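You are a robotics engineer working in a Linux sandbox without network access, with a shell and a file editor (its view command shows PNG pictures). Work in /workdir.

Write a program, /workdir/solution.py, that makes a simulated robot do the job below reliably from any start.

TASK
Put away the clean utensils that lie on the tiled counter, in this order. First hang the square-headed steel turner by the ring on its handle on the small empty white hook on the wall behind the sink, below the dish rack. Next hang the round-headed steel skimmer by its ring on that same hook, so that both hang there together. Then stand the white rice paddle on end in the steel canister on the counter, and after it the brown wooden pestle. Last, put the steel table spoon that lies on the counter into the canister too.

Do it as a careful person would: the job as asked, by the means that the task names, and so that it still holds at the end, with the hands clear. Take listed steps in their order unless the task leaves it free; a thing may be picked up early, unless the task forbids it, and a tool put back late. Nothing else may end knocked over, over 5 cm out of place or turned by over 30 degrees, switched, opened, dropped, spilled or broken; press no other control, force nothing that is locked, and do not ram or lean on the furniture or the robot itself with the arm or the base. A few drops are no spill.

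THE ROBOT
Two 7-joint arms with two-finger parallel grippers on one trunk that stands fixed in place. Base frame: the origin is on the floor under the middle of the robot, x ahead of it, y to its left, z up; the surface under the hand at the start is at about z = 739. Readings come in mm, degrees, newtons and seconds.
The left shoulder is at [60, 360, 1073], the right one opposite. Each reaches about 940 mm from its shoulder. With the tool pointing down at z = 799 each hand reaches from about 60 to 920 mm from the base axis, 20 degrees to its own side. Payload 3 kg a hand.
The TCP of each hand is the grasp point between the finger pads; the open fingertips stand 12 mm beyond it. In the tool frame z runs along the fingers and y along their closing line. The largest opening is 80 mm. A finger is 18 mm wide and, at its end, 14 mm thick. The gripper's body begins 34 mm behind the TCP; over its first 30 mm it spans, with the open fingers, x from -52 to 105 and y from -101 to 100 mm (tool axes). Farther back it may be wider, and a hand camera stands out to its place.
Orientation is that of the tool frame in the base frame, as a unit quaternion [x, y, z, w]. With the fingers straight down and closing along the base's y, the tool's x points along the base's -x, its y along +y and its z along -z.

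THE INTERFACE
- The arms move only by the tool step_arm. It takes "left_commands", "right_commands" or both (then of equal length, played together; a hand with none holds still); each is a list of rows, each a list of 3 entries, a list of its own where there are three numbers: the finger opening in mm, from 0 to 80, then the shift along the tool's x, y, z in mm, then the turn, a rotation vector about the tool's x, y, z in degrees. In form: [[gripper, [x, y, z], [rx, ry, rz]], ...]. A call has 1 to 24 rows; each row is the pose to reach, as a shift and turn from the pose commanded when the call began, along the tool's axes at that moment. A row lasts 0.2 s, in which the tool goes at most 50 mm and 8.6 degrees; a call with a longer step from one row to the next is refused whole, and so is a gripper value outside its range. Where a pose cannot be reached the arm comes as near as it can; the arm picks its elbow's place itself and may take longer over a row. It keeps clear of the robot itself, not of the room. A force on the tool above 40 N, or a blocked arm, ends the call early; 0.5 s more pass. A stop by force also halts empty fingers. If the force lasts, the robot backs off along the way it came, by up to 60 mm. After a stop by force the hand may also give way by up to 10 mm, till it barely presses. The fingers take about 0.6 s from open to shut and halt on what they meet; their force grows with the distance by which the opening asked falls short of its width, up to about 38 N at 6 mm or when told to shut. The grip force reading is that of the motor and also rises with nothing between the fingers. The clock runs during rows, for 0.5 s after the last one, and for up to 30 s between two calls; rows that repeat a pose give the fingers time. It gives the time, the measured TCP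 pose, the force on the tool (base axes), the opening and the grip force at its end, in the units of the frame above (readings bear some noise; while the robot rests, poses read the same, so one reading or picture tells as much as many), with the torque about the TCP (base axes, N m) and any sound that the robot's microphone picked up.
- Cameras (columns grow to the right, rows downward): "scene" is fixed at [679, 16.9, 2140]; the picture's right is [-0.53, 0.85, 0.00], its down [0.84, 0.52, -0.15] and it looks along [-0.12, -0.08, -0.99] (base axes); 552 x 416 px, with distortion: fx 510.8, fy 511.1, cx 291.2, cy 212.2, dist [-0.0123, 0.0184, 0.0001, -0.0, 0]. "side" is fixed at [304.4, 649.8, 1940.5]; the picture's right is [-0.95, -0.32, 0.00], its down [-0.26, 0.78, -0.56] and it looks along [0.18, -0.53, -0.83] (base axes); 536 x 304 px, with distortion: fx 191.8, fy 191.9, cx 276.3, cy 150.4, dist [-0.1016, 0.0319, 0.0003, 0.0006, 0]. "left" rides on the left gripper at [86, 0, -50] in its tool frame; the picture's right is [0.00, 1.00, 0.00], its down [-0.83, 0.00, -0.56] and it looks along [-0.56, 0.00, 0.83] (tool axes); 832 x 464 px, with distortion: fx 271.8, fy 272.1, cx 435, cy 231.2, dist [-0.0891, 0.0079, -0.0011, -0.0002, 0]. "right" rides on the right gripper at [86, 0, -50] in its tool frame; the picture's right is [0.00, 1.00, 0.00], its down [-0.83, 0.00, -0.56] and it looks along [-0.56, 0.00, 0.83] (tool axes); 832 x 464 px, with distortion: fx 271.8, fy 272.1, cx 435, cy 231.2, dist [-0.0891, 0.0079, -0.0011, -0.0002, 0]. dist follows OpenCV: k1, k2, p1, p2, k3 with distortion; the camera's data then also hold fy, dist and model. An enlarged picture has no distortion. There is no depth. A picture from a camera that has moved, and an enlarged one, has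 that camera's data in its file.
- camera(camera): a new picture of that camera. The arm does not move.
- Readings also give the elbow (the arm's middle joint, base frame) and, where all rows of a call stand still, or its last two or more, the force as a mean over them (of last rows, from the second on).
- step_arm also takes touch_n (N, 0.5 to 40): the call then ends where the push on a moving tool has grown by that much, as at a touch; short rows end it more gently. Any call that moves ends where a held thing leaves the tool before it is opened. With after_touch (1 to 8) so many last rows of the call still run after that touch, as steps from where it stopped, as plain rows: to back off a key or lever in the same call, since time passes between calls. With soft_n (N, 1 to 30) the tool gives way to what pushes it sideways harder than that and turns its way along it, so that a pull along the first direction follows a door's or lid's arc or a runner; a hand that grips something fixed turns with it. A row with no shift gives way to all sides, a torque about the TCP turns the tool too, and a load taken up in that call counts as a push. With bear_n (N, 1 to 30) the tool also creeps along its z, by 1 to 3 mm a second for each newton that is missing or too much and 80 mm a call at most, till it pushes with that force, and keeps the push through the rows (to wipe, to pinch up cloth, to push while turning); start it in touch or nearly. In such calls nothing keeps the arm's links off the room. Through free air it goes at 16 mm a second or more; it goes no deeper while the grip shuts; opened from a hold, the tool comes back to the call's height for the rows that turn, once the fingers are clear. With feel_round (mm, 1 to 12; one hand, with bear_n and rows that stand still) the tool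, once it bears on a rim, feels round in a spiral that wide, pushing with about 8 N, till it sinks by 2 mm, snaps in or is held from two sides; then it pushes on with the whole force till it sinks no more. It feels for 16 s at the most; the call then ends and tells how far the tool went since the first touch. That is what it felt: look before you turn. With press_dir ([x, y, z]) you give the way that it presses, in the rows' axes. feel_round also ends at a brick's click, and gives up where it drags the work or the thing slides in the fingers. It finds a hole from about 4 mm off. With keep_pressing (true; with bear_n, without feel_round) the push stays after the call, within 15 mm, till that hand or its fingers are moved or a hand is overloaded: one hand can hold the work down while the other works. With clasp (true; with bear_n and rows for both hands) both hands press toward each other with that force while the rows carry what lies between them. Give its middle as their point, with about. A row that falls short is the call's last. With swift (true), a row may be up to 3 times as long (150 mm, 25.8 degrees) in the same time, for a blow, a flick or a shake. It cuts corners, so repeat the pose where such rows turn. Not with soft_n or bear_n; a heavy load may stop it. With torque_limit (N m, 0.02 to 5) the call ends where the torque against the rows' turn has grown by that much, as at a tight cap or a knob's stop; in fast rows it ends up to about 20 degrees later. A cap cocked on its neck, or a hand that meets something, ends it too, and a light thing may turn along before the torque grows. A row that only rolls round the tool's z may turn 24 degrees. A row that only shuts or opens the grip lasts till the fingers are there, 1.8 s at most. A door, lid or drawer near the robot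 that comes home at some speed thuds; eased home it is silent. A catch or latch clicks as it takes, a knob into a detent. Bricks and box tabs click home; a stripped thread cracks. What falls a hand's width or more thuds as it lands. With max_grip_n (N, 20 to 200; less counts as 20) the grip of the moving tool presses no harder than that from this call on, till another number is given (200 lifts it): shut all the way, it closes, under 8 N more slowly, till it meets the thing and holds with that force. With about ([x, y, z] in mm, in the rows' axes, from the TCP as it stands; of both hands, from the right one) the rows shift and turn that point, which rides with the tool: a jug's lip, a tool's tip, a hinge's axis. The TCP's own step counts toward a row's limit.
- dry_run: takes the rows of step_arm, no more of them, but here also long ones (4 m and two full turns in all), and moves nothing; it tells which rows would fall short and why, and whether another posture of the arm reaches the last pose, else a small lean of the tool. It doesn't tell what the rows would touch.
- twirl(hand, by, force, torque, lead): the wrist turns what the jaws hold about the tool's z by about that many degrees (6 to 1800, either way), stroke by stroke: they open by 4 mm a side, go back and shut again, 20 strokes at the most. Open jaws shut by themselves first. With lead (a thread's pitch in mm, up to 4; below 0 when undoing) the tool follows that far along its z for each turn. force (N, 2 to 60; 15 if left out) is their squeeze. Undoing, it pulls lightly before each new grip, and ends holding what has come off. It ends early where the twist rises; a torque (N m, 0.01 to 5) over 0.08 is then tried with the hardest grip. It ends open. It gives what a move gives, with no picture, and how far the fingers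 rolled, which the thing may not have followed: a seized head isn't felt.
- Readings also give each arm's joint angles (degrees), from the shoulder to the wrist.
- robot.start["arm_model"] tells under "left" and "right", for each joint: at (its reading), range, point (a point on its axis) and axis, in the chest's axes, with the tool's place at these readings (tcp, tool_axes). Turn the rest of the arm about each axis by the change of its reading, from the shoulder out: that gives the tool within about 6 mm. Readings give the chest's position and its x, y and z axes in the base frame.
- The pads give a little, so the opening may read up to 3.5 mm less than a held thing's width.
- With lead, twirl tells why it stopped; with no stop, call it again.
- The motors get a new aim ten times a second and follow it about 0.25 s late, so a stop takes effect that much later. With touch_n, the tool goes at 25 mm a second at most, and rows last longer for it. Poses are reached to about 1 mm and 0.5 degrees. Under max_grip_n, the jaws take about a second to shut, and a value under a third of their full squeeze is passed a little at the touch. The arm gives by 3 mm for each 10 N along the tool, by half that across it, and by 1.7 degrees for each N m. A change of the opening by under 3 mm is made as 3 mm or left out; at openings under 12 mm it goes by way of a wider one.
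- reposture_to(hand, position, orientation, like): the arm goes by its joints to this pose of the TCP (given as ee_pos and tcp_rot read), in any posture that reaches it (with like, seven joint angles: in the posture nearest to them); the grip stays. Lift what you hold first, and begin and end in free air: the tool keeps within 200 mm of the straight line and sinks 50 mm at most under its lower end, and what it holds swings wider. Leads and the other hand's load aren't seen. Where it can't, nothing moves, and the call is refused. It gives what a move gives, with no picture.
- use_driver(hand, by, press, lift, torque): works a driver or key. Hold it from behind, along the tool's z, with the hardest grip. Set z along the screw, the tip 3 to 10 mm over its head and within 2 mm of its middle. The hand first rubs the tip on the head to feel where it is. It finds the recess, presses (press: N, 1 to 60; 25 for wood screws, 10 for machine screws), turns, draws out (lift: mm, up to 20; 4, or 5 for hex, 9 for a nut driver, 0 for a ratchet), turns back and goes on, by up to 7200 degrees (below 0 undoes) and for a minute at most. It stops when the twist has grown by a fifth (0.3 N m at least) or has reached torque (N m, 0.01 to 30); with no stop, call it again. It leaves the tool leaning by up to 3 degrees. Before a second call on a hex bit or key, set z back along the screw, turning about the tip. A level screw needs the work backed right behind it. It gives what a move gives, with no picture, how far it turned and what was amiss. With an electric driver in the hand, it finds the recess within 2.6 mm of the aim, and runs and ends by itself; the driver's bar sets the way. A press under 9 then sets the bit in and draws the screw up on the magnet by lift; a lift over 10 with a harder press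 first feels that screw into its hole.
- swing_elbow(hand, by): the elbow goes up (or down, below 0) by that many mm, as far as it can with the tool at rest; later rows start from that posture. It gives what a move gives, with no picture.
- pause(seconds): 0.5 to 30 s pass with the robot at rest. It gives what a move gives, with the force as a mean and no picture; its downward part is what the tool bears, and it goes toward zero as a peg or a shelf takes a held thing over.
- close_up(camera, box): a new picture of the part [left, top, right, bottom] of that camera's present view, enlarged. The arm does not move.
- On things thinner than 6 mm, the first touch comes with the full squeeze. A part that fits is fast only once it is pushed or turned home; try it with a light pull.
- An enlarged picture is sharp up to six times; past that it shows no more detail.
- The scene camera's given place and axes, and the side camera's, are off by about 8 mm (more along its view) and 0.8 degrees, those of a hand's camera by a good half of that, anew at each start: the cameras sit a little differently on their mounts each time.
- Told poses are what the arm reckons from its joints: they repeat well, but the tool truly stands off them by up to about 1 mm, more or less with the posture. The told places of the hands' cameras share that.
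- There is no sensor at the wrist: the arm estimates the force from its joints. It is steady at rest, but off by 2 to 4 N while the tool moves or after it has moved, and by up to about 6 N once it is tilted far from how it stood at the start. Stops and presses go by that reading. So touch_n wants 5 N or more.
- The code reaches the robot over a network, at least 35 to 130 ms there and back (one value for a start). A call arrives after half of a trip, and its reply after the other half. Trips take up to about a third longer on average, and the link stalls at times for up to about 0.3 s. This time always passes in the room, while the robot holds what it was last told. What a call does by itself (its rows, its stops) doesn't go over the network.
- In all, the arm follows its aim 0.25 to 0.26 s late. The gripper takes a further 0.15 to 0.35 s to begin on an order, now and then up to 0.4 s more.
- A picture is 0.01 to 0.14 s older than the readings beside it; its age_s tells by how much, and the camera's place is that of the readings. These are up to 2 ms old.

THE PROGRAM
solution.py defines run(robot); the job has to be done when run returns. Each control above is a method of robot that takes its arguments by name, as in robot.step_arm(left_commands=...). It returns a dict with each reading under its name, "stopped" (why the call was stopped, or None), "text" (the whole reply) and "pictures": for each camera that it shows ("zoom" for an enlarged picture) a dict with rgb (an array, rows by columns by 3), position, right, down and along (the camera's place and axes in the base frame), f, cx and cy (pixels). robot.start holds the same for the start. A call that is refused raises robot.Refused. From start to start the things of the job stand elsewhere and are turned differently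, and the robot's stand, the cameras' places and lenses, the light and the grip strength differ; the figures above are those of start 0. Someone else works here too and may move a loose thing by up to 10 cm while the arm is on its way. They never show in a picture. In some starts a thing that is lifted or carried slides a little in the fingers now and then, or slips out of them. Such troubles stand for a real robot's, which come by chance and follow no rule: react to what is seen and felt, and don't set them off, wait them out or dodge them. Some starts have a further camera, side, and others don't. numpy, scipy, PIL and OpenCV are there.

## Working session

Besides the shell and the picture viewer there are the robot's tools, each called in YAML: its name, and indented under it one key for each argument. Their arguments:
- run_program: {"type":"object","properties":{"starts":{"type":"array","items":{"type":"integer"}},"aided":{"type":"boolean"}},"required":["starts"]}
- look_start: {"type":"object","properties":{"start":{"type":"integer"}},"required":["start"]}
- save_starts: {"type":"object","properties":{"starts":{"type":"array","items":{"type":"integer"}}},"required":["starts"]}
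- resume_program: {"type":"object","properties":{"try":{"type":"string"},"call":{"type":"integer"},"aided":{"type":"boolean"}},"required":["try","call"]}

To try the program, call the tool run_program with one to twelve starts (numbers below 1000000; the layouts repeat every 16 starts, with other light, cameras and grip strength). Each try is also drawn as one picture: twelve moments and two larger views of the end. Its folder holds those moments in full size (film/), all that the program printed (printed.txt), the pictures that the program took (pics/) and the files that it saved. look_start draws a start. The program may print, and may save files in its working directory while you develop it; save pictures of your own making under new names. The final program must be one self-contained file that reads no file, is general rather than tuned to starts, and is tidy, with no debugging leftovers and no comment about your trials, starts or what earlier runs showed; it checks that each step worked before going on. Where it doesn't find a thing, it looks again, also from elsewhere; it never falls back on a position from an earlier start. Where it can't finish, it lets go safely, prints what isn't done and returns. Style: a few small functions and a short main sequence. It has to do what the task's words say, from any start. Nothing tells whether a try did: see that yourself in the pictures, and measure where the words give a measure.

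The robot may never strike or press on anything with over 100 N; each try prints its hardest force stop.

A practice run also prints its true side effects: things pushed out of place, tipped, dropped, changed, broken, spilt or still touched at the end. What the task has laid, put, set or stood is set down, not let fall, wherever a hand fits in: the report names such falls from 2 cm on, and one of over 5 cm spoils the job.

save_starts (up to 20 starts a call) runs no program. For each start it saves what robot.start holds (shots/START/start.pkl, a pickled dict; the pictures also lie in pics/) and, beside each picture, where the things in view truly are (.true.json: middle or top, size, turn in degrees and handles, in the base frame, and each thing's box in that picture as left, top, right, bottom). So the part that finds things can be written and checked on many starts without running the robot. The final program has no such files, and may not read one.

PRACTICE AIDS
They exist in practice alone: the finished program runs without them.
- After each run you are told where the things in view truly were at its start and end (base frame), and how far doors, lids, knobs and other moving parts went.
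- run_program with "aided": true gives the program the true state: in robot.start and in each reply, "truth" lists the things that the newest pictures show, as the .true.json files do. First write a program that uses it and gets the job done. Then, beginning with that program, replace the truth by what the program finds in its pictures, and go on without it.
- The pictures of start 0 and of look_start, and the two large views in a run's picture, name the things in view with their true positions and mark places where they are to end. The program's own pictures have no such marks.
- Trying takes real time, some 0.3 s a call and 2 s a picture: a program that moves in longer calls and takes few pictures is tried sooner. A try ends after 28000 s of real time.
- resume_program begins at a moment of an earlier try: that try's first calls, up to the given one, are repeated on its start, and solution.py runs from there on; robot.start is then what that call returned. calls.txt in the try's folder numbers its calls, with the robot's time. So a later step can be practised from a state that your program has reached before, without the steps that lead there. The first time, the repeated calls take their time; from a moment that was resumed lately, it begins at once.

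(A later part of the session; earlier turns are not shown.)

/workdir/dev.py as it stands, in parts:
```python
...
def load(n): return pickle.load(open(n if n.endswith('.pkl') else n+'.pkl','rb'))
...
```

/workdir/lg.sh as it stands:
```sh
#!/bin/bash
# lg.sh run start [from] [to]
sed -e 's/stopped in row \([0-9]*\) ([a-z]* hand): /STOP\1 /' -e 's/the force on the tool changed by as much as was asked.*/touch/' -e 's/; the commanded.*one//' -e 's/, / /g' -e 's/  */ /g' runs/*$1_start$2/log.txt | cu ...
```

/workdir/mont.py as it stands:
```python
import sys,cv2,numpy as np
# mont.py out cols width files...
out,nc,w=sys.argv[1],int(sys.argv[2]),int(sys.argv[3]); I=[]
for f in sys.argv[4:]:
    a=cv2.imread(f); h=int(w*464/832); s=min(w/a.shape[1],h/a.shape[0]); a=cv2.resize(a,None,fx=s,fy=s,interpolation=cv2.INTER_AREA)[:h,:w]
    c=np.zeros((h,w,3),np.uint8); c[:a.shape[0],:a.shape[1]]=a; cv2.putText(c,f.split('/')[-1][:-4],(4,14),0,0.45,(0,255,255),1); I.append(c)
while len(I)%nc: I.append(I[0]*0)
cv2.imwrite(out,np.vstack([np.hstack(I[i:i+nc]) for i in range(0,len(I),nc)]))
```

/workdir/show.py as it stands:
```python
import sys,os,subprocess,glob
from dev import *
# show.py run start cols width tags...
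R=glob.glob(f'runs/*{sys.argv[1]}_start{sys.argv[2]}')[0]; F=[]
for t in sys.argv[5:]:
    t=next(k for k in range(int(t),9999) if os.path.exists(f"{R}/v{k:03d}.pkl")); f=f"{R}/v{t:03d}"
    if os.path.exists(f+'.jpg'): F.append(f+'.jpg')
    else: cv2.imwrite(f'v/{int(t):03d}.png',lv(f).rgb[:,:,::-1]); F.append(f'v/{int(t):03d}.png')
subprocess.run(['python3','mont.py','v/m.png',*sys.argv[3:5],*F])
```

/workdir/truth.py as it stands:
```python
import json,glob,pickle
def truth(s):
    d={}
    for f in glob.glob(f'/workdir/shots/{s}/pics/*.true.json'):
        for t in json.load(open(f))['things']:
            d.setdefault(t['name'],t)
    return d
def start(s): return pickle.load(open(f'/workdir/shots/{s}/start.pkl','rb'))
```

```bash
cd /workdir && for d in runs/01[1-4]*; do echo == $d; grep -E 'left the tool|passed its limit' $d/log.txt | sed -e 's/\[[-0-9, ]*\] F/F/' -e 's/stopped in row/ST/' -e 's/the force on the tool passed its limit at//' -e 's/(the readings.*//' -e 's/; the commanded.*one//'| cut -c1-190; done; ls runs/014_start29; cat runs/014_start29/calls.txt | sed -n 148,153p
```

```text
== runs/011_start28
== runs/012_start26
== runs/012_start28
== runs/013_start26
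 576.5 #296 r hang>trip (793.8 -461.9 1129.6 | y-170.0) p98 F [-1.9, -0.6, 2.4] gap 0.0 ST 14 (right hand): the held thing left the tool heard: thud, thud
== runs/013_start28
 733.1 #569 l fetch>take>feel (352.1 453.5 754.1 | y-138.3) p40 F [-0.3, -1.0, 1.1] gap 38.1 ST 3 (left hand):  40 N 
== runs/014_start12
 102.5 #63 r lay_down>move (454.4 -18.2 912.1 | y-15.2) p15 F [0.3, 1.3, 0.8] gap 0.0 ST 5 (right hand): the held thing left the tool TRUE [ -56.2    4.2 -160.4] tilt 90/-5 age 0 heard: thud
 337.6 #196 l lay_down>bear>feel (412.1 321.8 751.2 | y90.1) p-0 F [-0.3, 0.5, 0.7] gap 10.8 ST 12 (left hand):  40 N 
 382.8 #229 l fetch>take>trip (413.3 243.5 791.9 | y-90.2) p40 F [-0.5, -0.2, 0.6] gap 0.0 ST 22 (left hand): the held thing left the tool TRUE [ -3.    0.3 -40.5] tilt 0/0 age 0
== runs/014_start26
 178.4 #97 r fetch>take>grip (471.0 99.1 751.2 | y0.7) p-0 F [0.7, 0.2, -0.4] gap 37.4 ST 1 (right hand):  40 N 
 408.4 #226 l take>bear>feel (454.6 295.6 751.1 | y-68.2) p0 F [-0.2, -0.8, 0.8] gap 38.4 ST 16 (left hand):  40 N 
 488.3 #265 l fetch>take>trip (424.1 346.5 843.1 | y-135.2) p40 F [-0.7, -1.1, 1.4] gap 0.0 ST 5 (left hand): the held thing left the tool TRUE [ -5.7  -2.1 -91.9] tilt 0/0 age 0
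== runs/014_start29
 275.8 #151 l fetch>take>grip (505.0 206.1 751.7 | y-26.8) p-0 F [0.3, -0.1, 1.2] gap 23.3 ST 1 (left hand):  40 N 
 318.4 #180 l fetch>take>trip (505.9 206.0 837.4 | y-27.4) p-0 F [-1.2, 2.0, 0.6] gap 0.0 ST 8 (left hand): the held thing left the tool TRUE [-18.5  -4.  -89.2] tilt 0/0 age 0
 345.2 #206 l fetch>take>grip (525.1 200.8 751.4 | y-23.4) p-0 F [-0.1, 3.6, 5.6] gap 16.7 ST 1 (left hand):  40 N 
calls.txt
film
film.png
log.txt
pics
printed.txt
solution.py
v002.pkl
v005.pkl
v008.pkl
v009.pkl
v011.pkl
v012.pkl
v014.pkl
v015.fit
v015.jpg
v015.pkl
v017.pkl
v018.jpg
v018.pkl
v027.fit
v027.jpg
v027.pkl
v028.fit
v028.jpg
v028.pkl
v029.fit
v029.jpg
v029.pkl
v030.fit
v030.jpg
v030.pkl
v031.fit
v031.jpg
v031.pkl
v032.fit
v032.jpg
v032.pkl
v035.pkl
v036.fit
v036.jpg
v036.pkl
v037.fit
v037.jpg
v037.pkl
v040.pkl
v041.fit
v041.jpg
v041.pkl
v045.fit
v045.jpg
v045.pkl
v057.pkl
v058.fit
v058.jpg
v058.pkl
v072.pkl
v073.fit
v073.jpg
v073.pkl
v079.fit
v079.jpg
v079.pkl
v080.fit
v080.jpg
v080.pkl
v081.fit
v081.jpg
v081.pkl
v082.fit
v082.jpg
v082.pkl
v083.fit
v083.jpg
v083.pkl
v084.fit
v084.jpg
v084.pkl
v087.pkl
v088.fit
v088.jpg
v088.pkl
v091.pkl
v092.fit
v092.jpg
v092.pkl
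v096.fit
v096.jpg
v096.pkl
v108.pkl
v109.fit
v109.jpg
v109.pkl
v122.pkl
v123.fit
v123.jpg
v123.pkl
v130.fit
v130.jpg
v130.pkl
v131.fit
v131.jpg
v131.pkl
v132.fit
v132.jpg
v132.pkl
v133.fit
v133.jpg
v133.pkl
v136.pkl
v137.fit
v137.jpg
v137.pkl
v145.fit
v145.jpg
v145.pkl
v157.fit
v157.jpg
v157.pkl
v158.fit
v158.jpg
v158.pkl
v159.fit
v159.jpg
v159.pkl
v160.fit
v160.jpg
v160.pkl
v163.pkl
v164.fit
v164.jpg
v164.pkl
v172.fit
v172.jpg
v172.pkl
v185.fit
v185.jpg
v185.pkl
v186.fit
v186.jpg
v186.pkl
v187.fit
v187.jpg
v187.pkl
v188.fit
v188.jpg
v188.pkl
v191.pkl
v192.fit
v192.jpg
v192.pkl
v200.fit
v200.jpg
v200.pkl
v222.fit
v222.jpg
v222.pkl
v223.fit
v223.jpg
v223.pkl
v224.fit
v224.jpg
v224.pkl
v225.fit
v225.jpg
v225.pkl
v228.pkl
v229.fit
v229.jpg
v229.pkl
v234.fit
v234.jpg
v234.pkl
v245.fit
v245.jpg
v245.pkl
v247.pkl
v248.fit
v248.jpg
v248.pkl
v262.fit
v262.jpg
v262.pkl
v263.fit
v263.jpg
v263.pkl
v264.fit
v264.jpg
v264.pkl
v267.pkl
v268.fit
v268.jpg
v268.pkl
v273.fit
v273.jpg
v273.pkl
v283.fit
v283.jpg
v283.pkl
v285.pkl
v286.fit
v286.jpg
v286.pkl
v300.fit
v300.jpg
v300.pkl
v301.fit
v301.jpg
v301.pkl
v304.pkl
v305.fit
v305.jpg
v305.pkl
v309.fit
v309.jpg
v309.pkl
v319.fit
v319.jpg
v319.pkl
v321.pkl
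v322.fit
v322.jpg
v322.pkl
148 272.1 s step_arm
149 274.1 s step_arm
150 274.9 s step_arm
151 275.8 s step_arm
152 276.6 s step_arm
153 282.0 s step_arm
```

```bash
cd /workdir && ./lg.sh 014 26 | grep -v ' dry ' | grep -v 'survey>spot' | sed -e 's/\[[-0-9 ]*\] F/F/' | awk '($1>168 && $1<181) || ($1>366 && $1<381) || ($1>400 && $1<416)|| ($1>474 && $1<490) || $1>698' | cut -c1-165
```

```text
 170.3 #93 r fetch>take>feel (471.2 100.0 759.9 | y0.1) p0 F [1.6 0.1 0.8] gap 40.1 
 174.3 #94 r take>bear>feel (470.9 99.7 751.1 | y0.1) p0 F [1.2 1.1 3.3] gap 40.1 STOP17 touch
 176.5 #95 r take>bear>feel (470.9 99.8 751.1 | y0.6) p-0 F [-0.6 -1.4 11.2] gap 40.5 
 177.3 #96 r take>bear>move (470.9 99.8 751.1 | y0.6) p-0 F [-0.6 -1.4 11.0] gap 40.5 
 178.4 #97 r fetch>take>grip (471.0 99.1 751.2 | y0.7) p-0 F [0.7 0.2 -0.4] gap 37.4 STOP1 the force on the tool passed its limit at 40 N (the readings are from afte
 179.8 #98 r check_hold>let_go>grip (470.8 99.8 751.2 | y0.7) p-0 F [0.5 0.4 0.5] gap 40.5 
 179.8 !! TROUBLE the skimmer is not in the hand
 368.2 #199 l fetch>take>move (447.7 370.3 819.2 | y93.2) p-0 F [-1.5 -2.1 0.9] gap 79.9 
 368.2 like fetch>take paddle v200 (456.9 280.6 747.0 | 0.0 0.0 93.3) [0.98 0.88] 0.90 TRUE [ 0.6 0.4 -3. ] tilt 0/-0 age 0
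 369.8 #201 l fetch>take>move (451.2 370.8 799.0 | y93.4) p0 F [-1.2 -1.9 1.3] gap 38.4 
 373.2 #202 l fetch>take>feel (451.6 370.8 760.1 | y93.4) p0 F [-1.3 -2.0 2.5] gap 38.4 
 374.6 #203 l take>bear>feel (451.7 370.9 759.8 | y93.4) p0 F [-1.6 -1.9 2.4] gap 38.4 STOP4 touch
 376.6 #204 l take>bear>feel (451.6 370.0 760.0 | y93.4) p0 F [-1.5 -1.4 3.4] gap 38.4 STOP7 touch
 377.5 #205 l take>bear>move (451.7 370.0 760.1 | y93.4) p0 F [-1.4 -1.5 2.9] gap 38.4 
 378.7 #206 l fetch>take>grip (451.7 370.1 760.0 | y93.4) p0 F [-1.4 -1.4 1.8] gap 0.0 
 379.9 #207 l check_hold>let_go>grip (451.7 370.0 760.1 | y93.4) p0 F [-1.5 -1.5 1.8] gap 38.1 
 379.9 !! TROUBLE the rice paddle is not in the hand
 401.3 #224 l fetch>take>move (454.7 296.0 799.0 | y-68.0) p-0 F [1.1 -0.3 0.4] gap 38.4 
 404.7 #225 l fetch>take>feel (455.1 295.3 760.3 | y-68.0) p-0 F [1.3 -2.1 2.8] gap 38.4 
 408.4 #226 l take>bear>feel (454.6 295.6 751.1 | y-68.2) p0 F [-0.2 -0.8 0.8] gap 38.4 STOP16 the force on the tool passed its limit at 40 N (the readings are from 
 410.6 #227 l take>bear>feel (454.7 295.6 751.1 | y-68.2) p0 F [0.0 -1.0 0.2] gap 38.4 STOP7 touch
 411.4 #228 l take>bear>move (454.7 295.7 751.1 | y-68.2) p0 F [0.0 -1.0 0.4] gap 38.4 
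 412.8 #229 l fetch>take>grip (454.8 295.7 751.1 | y-68.2) p0 F [0.0 -1.1 0.2] gap 10.9 
 474.2 #259 l fetch>take>feel (427.1 347.4 760.0 | y-135.0) p40 F [-0.6 -1.5 2.4] gap 37.4 
 477.3 #260 l take>bear>feel (426.9 347.4 754.0 | y-135.0) p40 F [-0.9 0.2 3.1] gap 37.4 STOP13 touch
 479.4 #261 l take>bear>feel (427.7 346.3 754.1 | y-135.0) p40 F [-0.9 0.5 2.1] gap 37.7 STOP7 touch
 480.2 #262 l take>bear>move (427.8 346.4 754.1 | y-135.0) p40 F [-0.9 0.4 2.2] gap 37.4 
 481.4 #263 l fetch>take>grip (427.8 346.4 754.1 | y-134.9) p40 F [-0.9 0.6 1.9] gap 11.2 
 486.8 #264 l fetch>take>trip (426.7 347.4 792.9 | y-135.0) p40 F [-1.4 -1.5 0.5] gap 11.2 TRUE [-0.5 -0.5 -2.9] tilt 0/-0 age 0
 488.3 #265 l fetch>take>trip (424.1 346.5 843.1 | y-135.2) p40 F [-0.7 -1.1 1.4] gap 0.0 STOP5 the held thing left the tool TRUE [ -5.7 -2.1 -91.9] tilt 0/0 age 0
 698.8 #371 l stand>find>trip (550.9 444.0 1059.9 | y-0.0) p-0 F [-1.5 -0.3 -0.3] gap 10.9 TRUE [-2.1 0. -3.5] tilt 37/37 age 0
 698.8 like stand>measure_hold spoon v373 (570.1 443.8 1058.8 | -58.0 -0.3 169.8) [0.88 0.93] 0.90 TRUE [-2. 0.6 -2.6] tilt 37/38 age 0
 698.8 hold change (-0.1 0.2 0.2 | 0.0 0.8 -0.6)
 703.2 #374 l stand>lower>move (465.7 303.0 1054.0 | y-54.9) p-56 F [-2.6 -2.9 0.5] gap 10.9 TRUE [-1.7 0.1 -8.1] tilt 98/84 age 0
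 704.8 #375 l stand>lower>move (517.6 229.3 1027.8 | y-54.7) p-56 F [-5.2 -3.2 1.4] gap 10.9 TRUE [-2.1 0.5 -7.3] tilt 98/84 age 0
 710.2 #376 l stand>lower>feel (518.5 229.5 934.1 | y-54.8) p-56 F [-3.4 -3.8 2.6] gap 10.9 TRUE [-1.8 0.5 -7.5] tilt 98/84 age 0
 712.6 #377 l stand>lower>feel (517.8 229.5 898.8 | y-54.9) p-56 F [-2.6 -4.2 2.2] gap 10.9 TRUE [-1. -0. -7.8] tilt 98/84 age 0
 718.1 #378 l lower>bear>feel (518.3 229.1 884.9 | y-54.8) p-57 F [-2.4 -4.0 6.7] gap 10.9 TRUE [-0.8 0.7 -7.7] tilt 98/84 age 0
 719.2 #379 l lower>bear>feel (518.5 229.2 884.9 | y-54.8) p-57 F [-2.7 -3.6 3.2] gap 10.9 STOP3 touch
 721.3 #380 l lower>bear>feel (517.8 229.4 884.8 | y-54.9) p-57 F [-2.3 -3.3 3.2] gap 10.9 STOP7 touch
 722.1 #381 l lower>bear>move (517.9 229.3 885.0 | y-54.9) p-56 F [-2.2 -3.4 2.1] gap 10.9 TRUE [-1.9 -0.1 -7.8] tilt 98/84 age 0
 723.5 #382 l stand>let_go>grip (517.8 229.3 885.0 | y-54.9) p-56 F [-2.3 -3.5 1.6] gap 25.8 
 728.9 #383 l stand>trip (517.9 229.4 896.8 | y-54.9) p-56 F [-3.3 -4.8 -0.3] gap 25.8 
 734.3 #384 l stand>trip (518.5 228.9 984.6 | y-54.9) p-56 F [-2.6 -4.1 0.4] gap 25.8 
 739.8 #385 l stand>trip (509.5 373.3 1056.4 | y-28.2) p-28 F [-2.0 -3.1 -0.4] gap 25.8 
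 743.0 #386 l stand>trip (551.7 444.1 1060.3 | y-0.3) p0 F [-2.4 -1.6 1.2] gap 25.8 
```

```bash
cd /workdir && python3 show.py 014 26 2 1600 200 223 && ls runs/014_start26/film
```

```text
00_0s.png
01_34s.png
02_68s.png
03_97s.png
04_134s.png
05_170s.png
06_240s.png
07_301s.png
08_377s.png
09_471s.png
10_647s.png
11_743s.png
```

View /workdir/v/m.png

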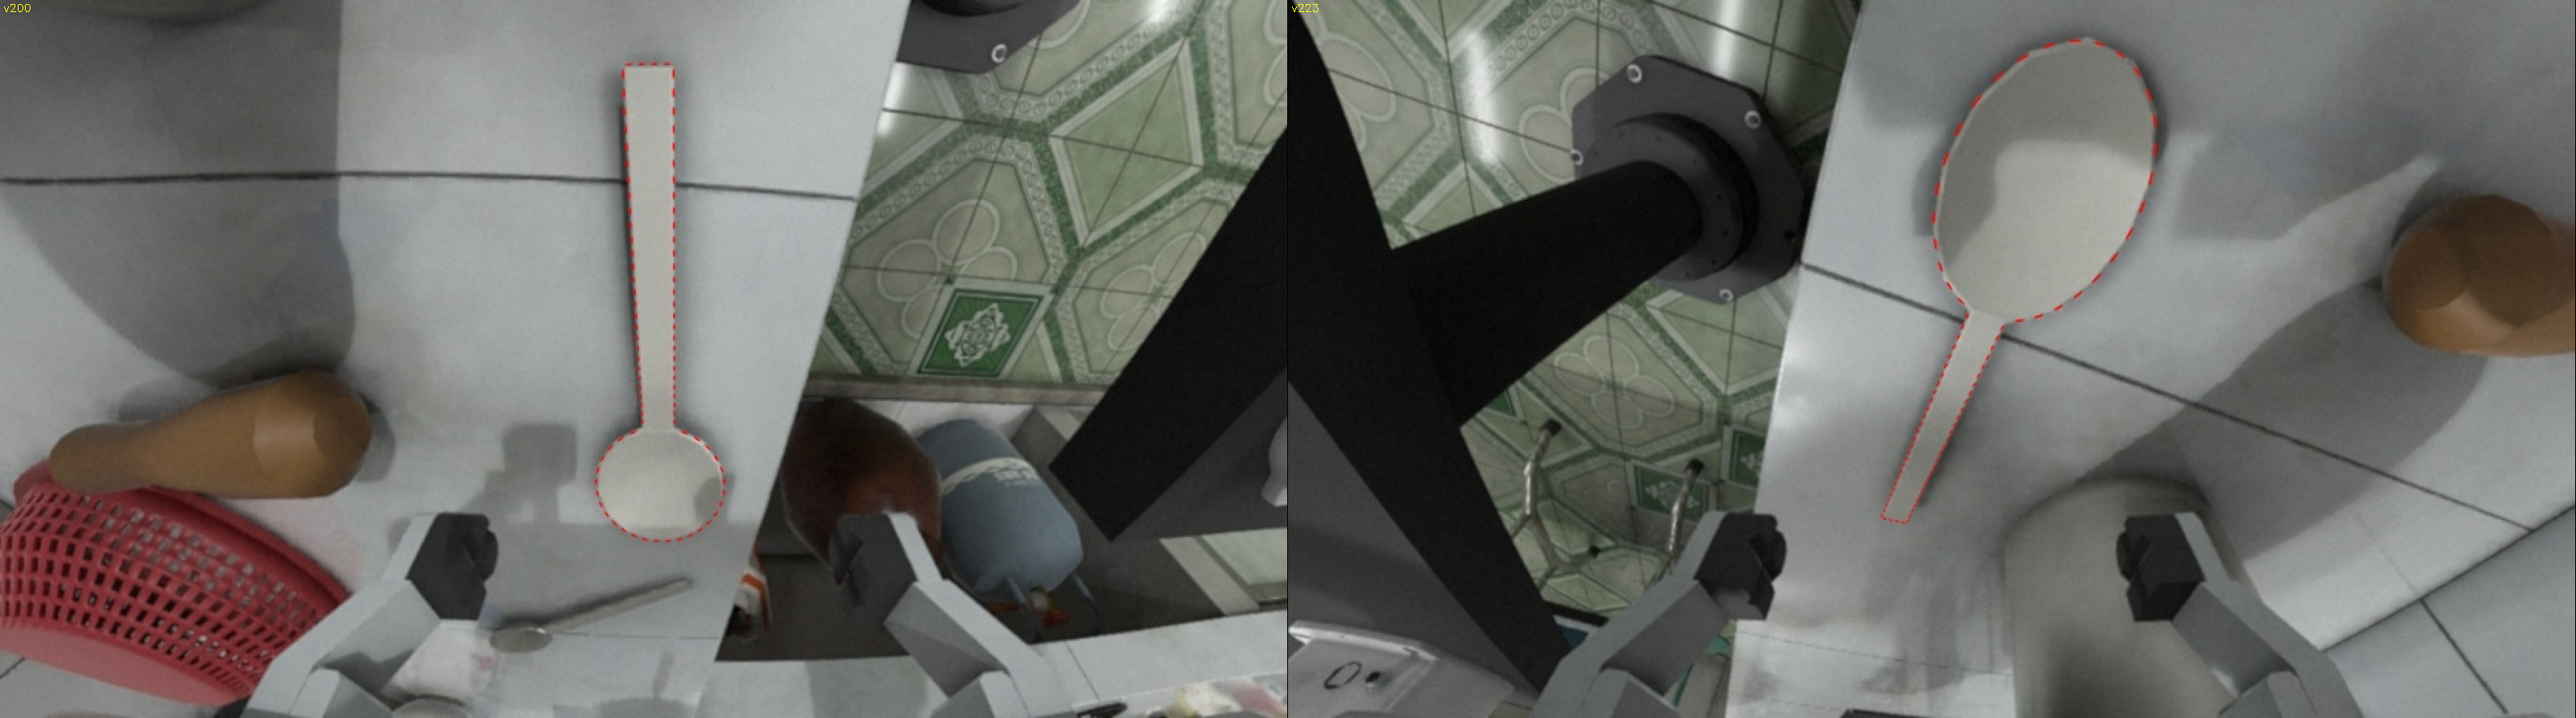

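```bash
cd /workdir && ./lg.sh 014 26 | grep -E '#(9[4-7]|19[89]|20[1-6]|22[4-7]) ' | cut -c1-150; ./lg.sh 014 26 | awk '$1>355 && $1<368' | grep like | cut -c1-150; python3 - <<'E'
import pickle
d=pickle.load(open('shots/10/start.pkl','rb'))
for j in d['arm_model']['left']['joints'] if 'joints' in d['arm_model']['left'] else d['arm_model']['left'].items(): print(j)
from truth import *
for k,t in (truth(10).items() if isinstance(truth(10),dict) else enumerate(truth(10))): print(t['name'],t.get('centre'),t.get('size'),t.get('turn'))
E
```

```text
 174.3 #94 r take>bear>feel (470.9 99.7 751.1 | y0.1) p0 [-6 69 60 104 -74 57 88] F [1.2 1.1 3.3] gap 40.1 STOP17 touch
 176.5 #95 r take>bear>feel (470.9 99.8 751.1 | y0.6) p-0 [-6 69 60 104 -74 57 87] F [-0.6 -1.4 11.2] gap 40.5 
 177.3 #96 r take>bear>move (470.9 99.8 751.1 | y0.6) p-0 [-6 69 60 104 -74 57 87] F [-0.6 -1.4 11.0] gap 40.5 
 178.4 #97 r fetch>take>grip (471.0 99.1 751.2 | y0.7) p-0 [-6 69 60 104 -74 57 87] F [0.7 0.2 -0.4] gap 37.4 STOP1 the force on the tool passed its l
 368.2 #199 l fetch>take>move (447.7 370.3 819.2 | y93.2) p-0 [-5 7 3 158 -2 15 93] F [-1.5 -2.1 0.9] gap 79.9 
 369.8 #201 l fetch>take>move (451.2 370.8 799.0 | y93.4) p0 [-5 12 3 157 -2 12 93] F [-1.2 -1.9 1.3] gap 38.4 
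 373.2 #202 l fetch>take>feel (451.6 370.8 760.1 | y93.4) p0 [-3 20 1 155 -3 6 94] F [-1.3 -2.0 2.5] gap 38.4 
 374.6 #203 l take>bear>feel (451.7 370.9 759.8 | y93.4) p0 [-3 20 1 155 -3 6 94] F [-1.6 -1.9 2.4] gap 38.4 STOP4 touch
 376.6 #204 l take>bear>feel (451.6 370.0 760.0 | y93.4) p0 [-3 20 1 155 -3 6 94] F [-1.5 -1.4 3.4] gap 38.4 STOP7 touch
 377.5 #205 l take>bear>move (451.7 370.0 760.1 | y93.4) p0 [-3 20 1 155 -3 6 94] F [-1.4 -1.5 2.9] gap 38.4 
 378.7 #206 l fetch>take>grip (451.7 370.1 760.0 | y93.4) p0 [-3 20 1 155 -3 6 94] F [-1.4 -1.4 1.8] gap 0.0 
 401.3 #224 l fetch>take>move (454.7 296.0 799.0 | y-68.0) p-0 [12 13 -3 155 3 12 -61] F [1.1 -0.3 0.4] gap 38.4 
 404.7 #225 l fetch>take>feel (455.1 295.3 760.3 | y-68.0) p-0 [11 21 -1 153 4 6 -61] F [1.3 -2.1 2.8] gap 38.4 
 408.4 #226 l take>bear>feel (454.6 295.6 751.1 | y-68.2) p0 [11 22 -1 153 3 5 -62] F [-0.2 -0.8 0.8] gap 38.4 STOP16 the force on the tool passed its
 410.6 #227 l take>bear>feel (454.7 295.6 751.1 | y-68.2) p0 [11 22 -1 153 3 5 -61] F [0.0 -1.0 0.2] gap 38.4 STOP7 touch
 360.0 like fetch>survey>spot paddle v190 (452.8 280.2 747.0 | 0.0 0.0 93.3) [0.98 0.91] 0.93 TRUE [ 0.7 -3.7 -3. ] tilt 0/-0 age 0
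 360.0 like fetch>survey>spot pestle v191 (558.0 390.2 762.5 | -0.3 2.6 14.6) [0.99 0.99] 0.99 TRUE [2.1 0.7 0.5] tilt 92/3 age 0
 360.0 like fetch>survey>spot spoon v192 (421.8 527.8 740.5 | 1.0 -3.1 34.2) [0.89 0.86] 0.86 TRUE [ 3.9 -1.3 -4.2] tilt 3/-3 age 0
 360.0 like survey>spot>is_mouth canister v189 (569.5 213.3 864.0 | 0.0 0.0 0.0) [0.93 0.88] 0.89 TRUE [4.5 0.7 0.5] tilt 0/-0 age 0
 363.1 like fetch>find>spot paddle v196 (452.9 280.7 747.0 | 0.0 0.0 93.3) [0.98 0.94] 0.95 TRUE [ 0.2 -3.6 -3. ] tilt 0/-0 age 0
('at', [3.02, -25.15, 3.26, 112.21, 1.37, 92.93, 6.03])
('range', [[-164.0, 164.0], [-99.0, 99.0], [-164.0, 164.0], [6.0, 174.0], [-164.0, 164.0], [-33.0, 179.0], [-209.0, 119.0]])
('point', [[60.0, 360.0, 0.0], [60.0, 360.0, 0.0], [-74.1, 367.1, 286.0], [0.1, 358.5, 321.0], [377.1, 316.5, 422.9], [377.1, 316.5, 422.9], [464.6, 307.3, 315.9]])
('axis', [[0.0, 0.0, -1.0], [0.0527, 0.9986, 0.0], [0.4244, -0.0224, -0.9052], [0.104, 0.9943, 0.0242], [-0.9932, 0.1051, -0.0507], [0.1053, 0.9944, 0.0002], [0.0003, -0.0002, 1.0]])
('slides', [False, False, False, False, False, False, False])
('tcp', [464.6, 307.3, 215.9])
('tool_axes', [[-1.0, 0.0002, 0.0003], [0.0002, 1.0, 0.0002], [-0.0003, 0.0002, -1.0]])
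steel turner [561.0, -30.0, 741.0] [56.0, 4.0, 247.0] None
white hook None [8.0, 24.0] None
steel skimmer [563.0, 100.0, 741.0] [68.0, 4.0, 251.0] None
rice paddle [451.0, 376.0, 744.0] [190.0, 55.0, 10.0] None
rack pot None [79.0, 79.0] None
pestle [643.0, 413.0, 759.0] [46.0, 46.0, 172.0] None
table spoon [492.0, 574.0, 741.0] [160.0, 36.0, 10.0] None
steel canister [574.0, 214.0, 802.0] [116.0, 116.0, 125.0] None
rice bowl [760.0, -185.0, 1379.0] [112.0, 107.0, 56.0] None
steel dipper [852.0, 212.0, 1262.0] [256.0, 99.0, 139.0] None
towel loop [866.0, 122.0, 1381.0] [27.0, 4.0, 25.0] None
hand towel [862.0, 119.0, 1187.0] None None
tea cup [800.0, -173.0, 1603.0] [60.0, 57.0, 51.0] None
```

View /workdir/runs/014_start26/film/08_377s.png

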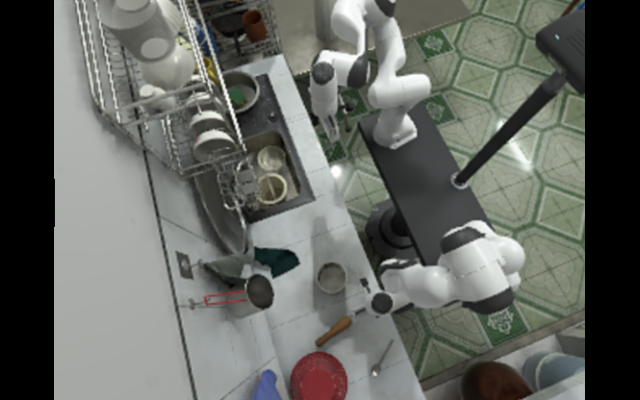

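```bash
cd /workdir && cp solution.py solution_014.py && cat > solution.py <<'E'
import numpy as np, cv2
def run(robot):
    for k in range(4):
        r=robot.step_arm(left_commands=[[38.0,[0,0,1.0],[0,0,0]],[38.0,[0,0,2.0],[0,0,0]],[38.0,[0,0,2.0],[0,0,0]]])
        print(r['left_ee_pos'],r['left_wrist_force'],r['left_torque'],r['stopped'])
    for c in ('left','scene'):
        p=robot.camera(camera=c)['pictures'][c]; cv2.imwrite('my_'+c+'.png',p['rgb'][:,:,::-1])
    p=robot.close_up(camera='scene',box=[330,130,468,234])['pictures']['zoom']; cv2.imwrite('my_zoom.png',p['rgb'][:,:,::-1])
E
ls runs | tail -3
```

```text
014_start12
014_start26
014_start29
```

resume_program:
  try: "014_start26"
  call: 202

```text
start 26: the program ran to its end; ended at 378 s after 7 calls; force stops 1, the hardest at 40 N; side effects: rice paddle is still touched; picture: runs/015_start26/film.png
truly, at the start (base frame, mm): steel turner middle [561.0, -30.0, 741.0], turned -90.0 degrees; white hook top [871.0, -454.0, 1175.0], turned -90.0 degrees; steel skimmer middle [563.0, 100.0, 741.0], turned -90.0 degrees; rice paddle middle [451.0, 376.0, 744.0], turned 94.0 degrees; rack pot top [574.0, 214.0, 743.0], turned 18.0 degrees; pestle middle [643.0, 413.0, 759.0], turned -90.0 degrees; table spoon middle [492.0, 574.0, 741.0], turned 35.0 degrees; steel canister middle [574.0, 214.0, 802.0], turned 18.0 degrees; rice bowl middle [760.0, -185.0, 1379.0], turned -90.0 degrees; rice bowl middle [760.0, -249.0, 1379.0], turned -90.0 degrees; rice bowl middle [760.0, -313.0, 1379.0], turned -90.0 degrees; rice bowl middle [760.0, -377.0, 1379.0], turned -90.0 degrees; small cup middle [720.0, -442.0, 1353.0], turned 110.0 degrees; steel dipper middle [852.0, 212.0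, 1262.0], turned 0.0 degrees; rice bowl middle [765.0, -265.0, 1606.0], turned -90.0 degrees; tea cup middle [800.0, -173.0, 1603.0], turned -90.0 degrees
truly, at the end (base frame, mm): steel turner middle [881.0, -454.0, 1057.0], turned 98.0 degrees; white hook top [871.0, -454.0, 1175.0], turned -90.0 degrees; steel skimmer middle [867.0, -454.0, 1054.0], turned 100.0 degrees; rice paddle middle [456.0, 301.0, 744.0], turned 94.0 degrees; rack pot top [574.0, 214.0, 743.0], turned 18.0 degrees; pestle middle [643.0, 413.0, 759.0], turned -90.0 degrees; table spoon middle [492.0, 574.0, 741.0], turned 35.0 degrees; steel canister middle [574.0, 214.0, 802.0], turned 18.0 degrees; plastic colander middle [766.0, 570.0, 774.0], turned -90.0 degrees; kitchen tap spout middle [786.0, -260.0, 976.0], turned to 0.0 degrees (shut -45.0, open 25.0); small cup middle [720.0, -442.0, 1353.0], turned 110.0 degrees
truly, parts that move: kitchen tap spout turns from -45 (shut) to 25 (open) degrees: 0 at the start, 0 to 0 on the way, 0 at the end; kitchen tap lever turns from 0 (shut) to 50 (open) degrees: 0 at the start, 0 to 0 on the way, 0 at the end
[451.8, 370.6, 760.0] [-2.9, -1.9, 7.9] [0.09, -0.05, -0.08] None
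[451.8, 370.6, 759.9] [-4.5, -1.8, 13.4] [0.07, -0.01, -0.07] None
[451.8, 370.6, 759.9] [-6.0, -1.7, 18.9] [0.05, 0.03, -0.07] None
[451.8, 370.6, 759.9] [-7.5, -1.6, 24.4] [0.03, 0.07, -0.07] None
```

```bash
cd /workdir && cp solution_014.py solution.py; ls runs | tr '\n' ' '; grep -l 'left the tool' runs/*/log.txt runs/*/printed.txt 2>/dev/null; for f in $(grep -l 'left the tool' runs/00*/log.txt runs/010*/log.txt 2>/dev/null); do echo $f; grep -B4 'left the tool' $f | cut -c1-200 | head -12; done
```

```text
002_start0 003_start0 004_start0 005_start17 005_start18 005_start20 005_start25 005_start26 005_start30 006_start0 007_start12 008_start2 008_start28 009_start0 010_start28 011_start28 012_start26 012_start28 013_start26 013_start28 014_start12 014_start26 014_start29 015_start26 runs/007_start12/log.txt
runs/013_start26/log.txt
runs/014_start12/log.txt
runs/014_start26/log.txt
runs/014_start29/log.txt
runs/007_start12/printed.txt
runs/007_start12/log.txt
  40.4 #32 r pick>grasp>move>go>follow (475.1 -30.5 754.1 | y-0.3) p30 [24, 41, 10, 109, 11, 57, 25] F [1.3, 0.5, -0.1] gap 39.9 
  41.6 #33 r hang>pick>grasp>grip>follow (475.1 -30.4 754.0 | y0.1) p30 [24, 41, 10, 109, 11, 57, 25] F [2.4, 0.1, -0.2] gap 13.3 
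  42.9 #34 r pick>grasp>move>go>follow (475.0 -30.4 794.3 | y0.1) p30 [24, 36, 10, 110, 11, 60, 26] F [1.0, 0.1, -0.3] gap 13.3 
  44.1 #35 r hang>pick>move>go>follow (473.2 -30.3 883.9 | y0.1) p30 [23, 26, 11, 111, 12, 70, 27] F [0.2, 1.3, 0.4] gap 13.3 
  45.8 #37 r hang>turn_to_wall>travel>go>follow (449.5 -180.6 981.7 | y-0.0) p14 [17, -7, 6, 138, 7, 61, 19] F [0.8, 0.1, -0.3] gap 0.0 stopped in row 6 (right hand): the held thing left the tool; the
  45.8 !! TROUBLE the right arm did not get through: stopped in row 6 (right hand): the held thing left the tool; the commanded pose is now the measured one
--
    self.go(next(filter(self.reaches, paths), paths[0]))
    ~~~~~~~^^^^^^^^^^^^^^^^^^^^^^^^^^^^^^^^^^^^^^^^^^^^^
  File "solution.py", line 345, in go
    raise Trouble(f"the {self.side} arm did not get through: {self.reading['stopped']}")
<run_path>.Trouble: the right arm did not get through: stopped in row 6 (right hand): the held thing left the tool; the commanded pose is now the measured one
```

```bash
cd /workdir && python3 show.py 014 29 2 800 73 123 251 322 && ./lg.sh 014 29 | grep -E '#(6[5-9]|7[0-6]) ' | sed -e 's/\[[-0-9 ]*\] F/F/' | cut -c1-100
```

```text
 118.1 #65 r thread>bear>move (861.7 -457.3 1093.5 | y-169.6) p120 F [0.8 -3.0 -1.5] gap 12.9 TRUE [
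 119.3 #66 r thread>let_go>grip (861.7 -457.2 1093.4 | y-169.5) p120 F [1.1 -2.9 -1.8] gap 40.0 
 124.8 #67 r hang>thread>trip (848.3 -458.4 1100.5 | y-170.1) p114 F [-0.6 -1.6 -1.7] gap 40.0 
 130.2 #68 r hang>thread>trip (819.5 -461.2 1113.0 | y-170.4) p101 F [0.1 -1.7 -2.3] gap 40.0 
 133.6 #69 r hang>thread>trip (798.8 -461.7 1129.1 | y-169.9) p98 F [-0.1 -1.6 -2.6] gap 40.0 
 136.6 #70 r hang>trip (559.9 -453.9 1110.6 | y-170.0) p110 F [0.8 -3.1 -2.1] gap 40.0 
 138.4 #71 r hang>move (705.4 -454.0 1017.8 | y-169.9) p110 F [-2.3 -4.2 -0.8] gap 40.0 
 144.4 #74 r hang>trip (556.1 -252.2 1089.2 | y-93.5) p60 F [2.2 -2.2 0.6] gap 40.0 
 149.4 #75 r hang>trip (552.3 -4.2 1061.3 | y-0.2) p0 F [0.5 -2.0 0.2] gap 40.0 
 150.8 #76 r fetch>go_home (552.2 -4.4 1061.1 | y-0.2) p0 F [1.2 -1.4 0.6] gap 80.1 
```

View /workdir/v/m.png

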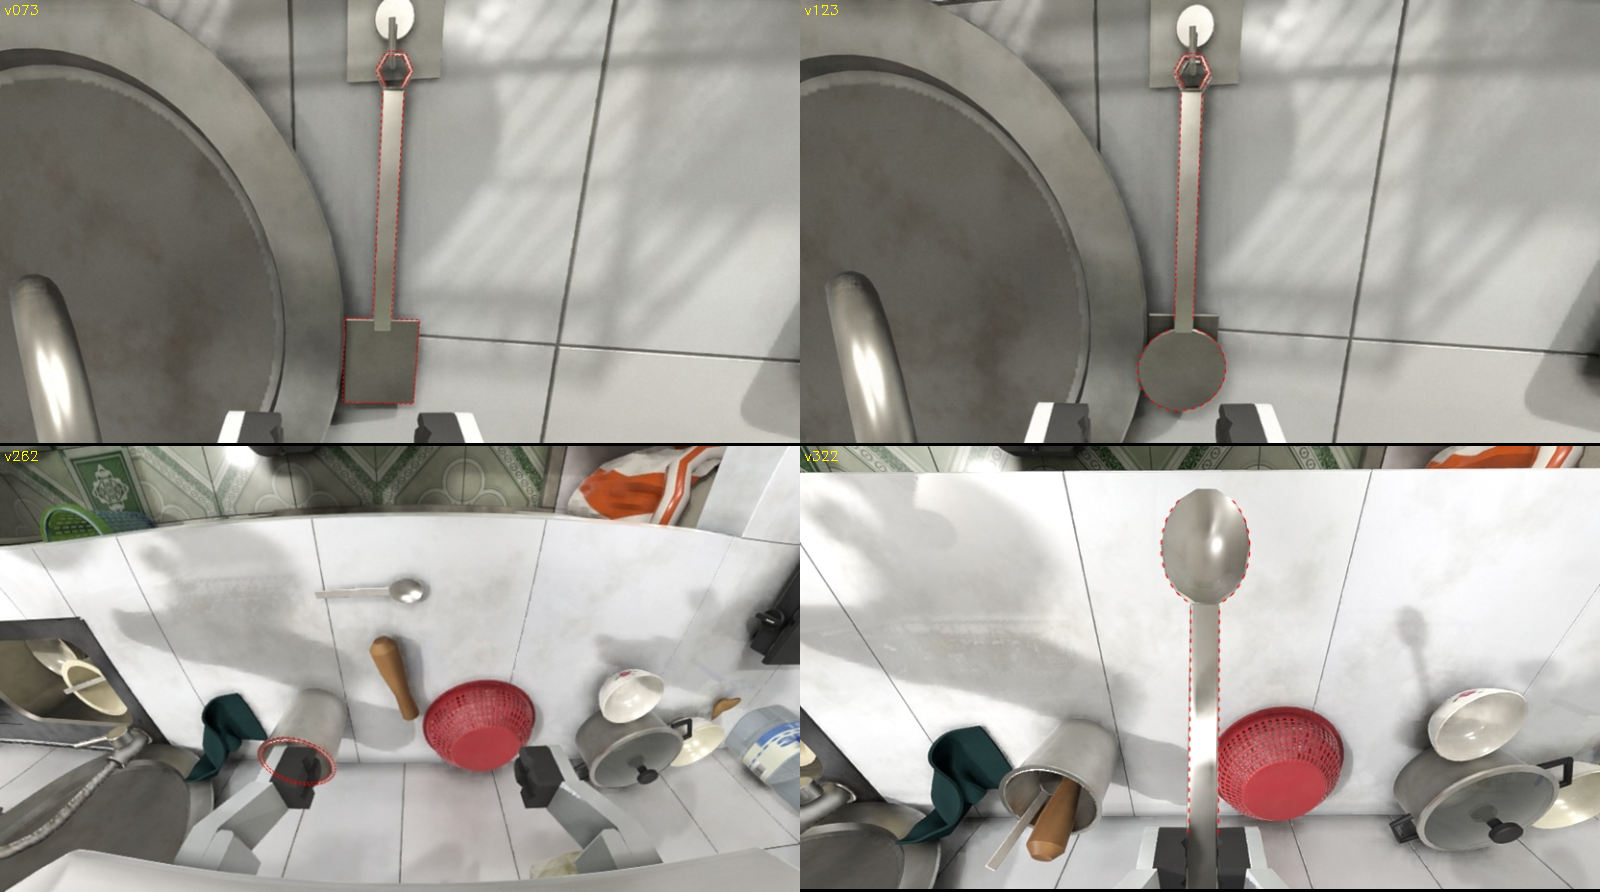

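```bash
cd /workdir
cat runs/01[34]*/log.txt | grep -E 'like .*spot (turner|skimmer|spoon|paddle)' | python3 -c "
import sys,re
import numpy as np
R=[]
for l in sys.stdin:
    m=re.search(r'spot (\w+) (v\d+) .*\) \[([^\]]*)\] ([-\d.]+) TRUE \[([^\]]*)\]',l)
    if m:
        e=np.array(m[5].split(),float); R.append((np.hypot(*e[:2])<12,float(m[4]),m[1],m[2],m[3]))
for r in sorted([r for r in R if r[0]],key=lambda r:r[1])[:12]: print(r)
for r in sorted([r for r in R if not r[0]],key=lambda r:-r[1])[:10]: print(r)
"; cat t8.py; cat dev.py
```

```text
(np.True_, 0.6, 'turner', 'v211', '0.45 0.86 0.96')
(np.True_, 0.64, 'turner', 'v326', '0.5  0.89 0.96')
(np.True_, 0.71, 'skimmer', 'v078', '0.63 0.83 0.87')
(np.True_, 0.71, 'turner', 'v241', '0.61 0.89 0.94')
(np.True_, 0.73, 'spoon', 'v330', '0.69 0.83')
(np.True_, 0.74, 'skimmer', 'v124', '0.68 0.85 0.89')
(np.True_, 0.75, 'turner', 'v035', '0.67 0.91 0.94')
(np.True_, 0.76, 'spoon', 'v560', '0.72 0.88')
(np.True_, 0.76, 'paddle', 'v177', '0.91 0.7 ')
(np.True_, 0.77, 'skimmer', 'v157', '0.73 0.8  0.89')
(np.True_, 0.77, 'turner', 'v285', '0.81 0.85 0.74')
(np.True_, 0.77, 'skimmer', 'v146', '0.67 0.93 0.97')
(np.False_, 0.53, 'skimmer', 'v035', '0.82 0.91 0.36')
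(np.False_, 0.51, 'paddle', 'v028', '0.67 0.46')
(np.False_, 0.5, 'paddle', 'v080', '0.64 0.46')
(np.False_, 0.49, 'paddle', 'v029', '0.54 0.48')
(np.False_, 0.48, 'turner', 'v212', '0.61 0.79 0.36')
(np.False_, 0.47, 'paddle', 'v081', '0.5  0.46')
(np.False_, 0.4, 'skimmer', 'v403', '0.28 1.   0.28')
(np.False_, 0.37, 'skimmer', 'v337', '0.39 0.34 0.45')
(np.False_, 0.37, 'paddle', 'v030', '0.29 0.6 ')
(np.False_, 0.34, 'skimmer', 'v388', '0.41 0.3  0.44')
from dev import *
import main
class R:
    def __init__(s): s.start=start(0)
Arm.reaches=lambda s,p:True
for s in range(16):
    tr=truth(s); k=Kitchen(R()); hx,hy,_=np.add(tr['steel turner']['centre'],(310,-424,0)); k.hook=pose((hx-15,hy,1188))
    for arm,y in((k.left,900),(k.right,450)): arm.home=arm.aim=pointing((k.wall-340,hy+y,1060))
    k.places={th:true_pose(s,th) for th in THINGS}
    g=block((k.wall-400,k.wall-120),(-100,900),(COUNTER,COUNTER)); g=g[(np.hypot(g[:,0]-(k.wall-126),g[:,1]-hy-1024)<108)|((g[:,0]>k.wall-210)&(abs(g[:,1]-hy-510)<60))]
    k.clutter[0]=np.c_[g+72*UP,np.zeros(len(g))]; out=[]; t0=time.time()
    for thing in THINGS[:5]:
        at=k.places[thing]
        for grip,swing in grips(k,thing,at):
            if route(k,thing,at@swing,grip): sp=None if grip is thing.grip else (round(grip[0,3]),round(yaw_of(grip))); break
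        else: sp='NONE'
        o='s%.0f '%yaw_of(swing)+('' if sp is None else str(sp))
        if sp and sp!='NONE':
            for a in free_spots(k,thing):
                if route(k,thing,a,grip) and route(k,thing,a,thing.grip): o+='->(%.0f %.0f %.0f)'%(a[0,3]-k.wall,a[1,3]-hy-454,yaw_of(a)); break
            else: o+='->NOROOM'
        out.append(thing.name[-6:]+' %.0f '%k.clearance(apply(at@thing.grip,hand_round(thing)),thing)+o)
        k.done.append(thing); del k.places[thing]
    print(s,' | '.join(out),'%.1f'%(time.time()-t0))
import pickle,json,glob,sys,time,os
from main import *
from truth import truth,start
np.set_printoptions(precision=2,suppress=True,linewidth=200)
def load(n): return pickle.load(open(n if n.endswith('.pkl') else n+'.pkl','rb'))
def tool(p,h):
    s=p['state']; T=np.eye(4); T[:3,3]=s[h+'_ee_pos']; T[:3,:3]=Rotation.from_quat(s[h+'_tcp_rot']).as_matrix(); return T
def lv(n):
    d=load(n); v=View.__new__(View); v.__dict__=d['view']; v.fields={}; v.d=d; return v
def draw(v,parts,at,im=None,k=1,col=(0,0,255)):
    if im is None: im=cv2.resize(v.rgb[:,:,::-1],None,fx=k,fy=k,interpolation=cv2.INTER_CUBIC)
    for a,b in (v.outline(np.concatenate(parts),at[None])[0]+.5)*k-.5:
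        if np.abs([a,b]).max()<1e4: cv2.line(im,tuple(((a*.75+b*.25)*16).astype(int)),tuple(((b*.75+a*.25)*16).astype(int)),col,1,cv2.LINE_AA,4)
    return im
def p6(T): return '(%.1f %.1f %.1f | %.1f %.1f %.1f)' % (*T[:3, 3], *turn_of(T))
def true_pose(tr,th):
    if isinstance(tr,int): tr=truth(tr%16)
    t=tr[{'turner':'steel turner','skimmer':'steel skimmer','spoon':'table spoon','canister':'steel canister'}.get(th.name,th.name)]
    c=np.array(t['centre'])
    if th is CANISTER: return th.lying(c[0],c[1],0)
    yaw={'turner':0,'skimmer':0,'pestle':13.6}.get(th.name,t['yaw'])
    o=c-heading(yaw)*((th.length-10.8)/2 if th in(TURNER,SKIMMER) else th.length/2)
    return th.lying(o[0],o[1],yaw)
```

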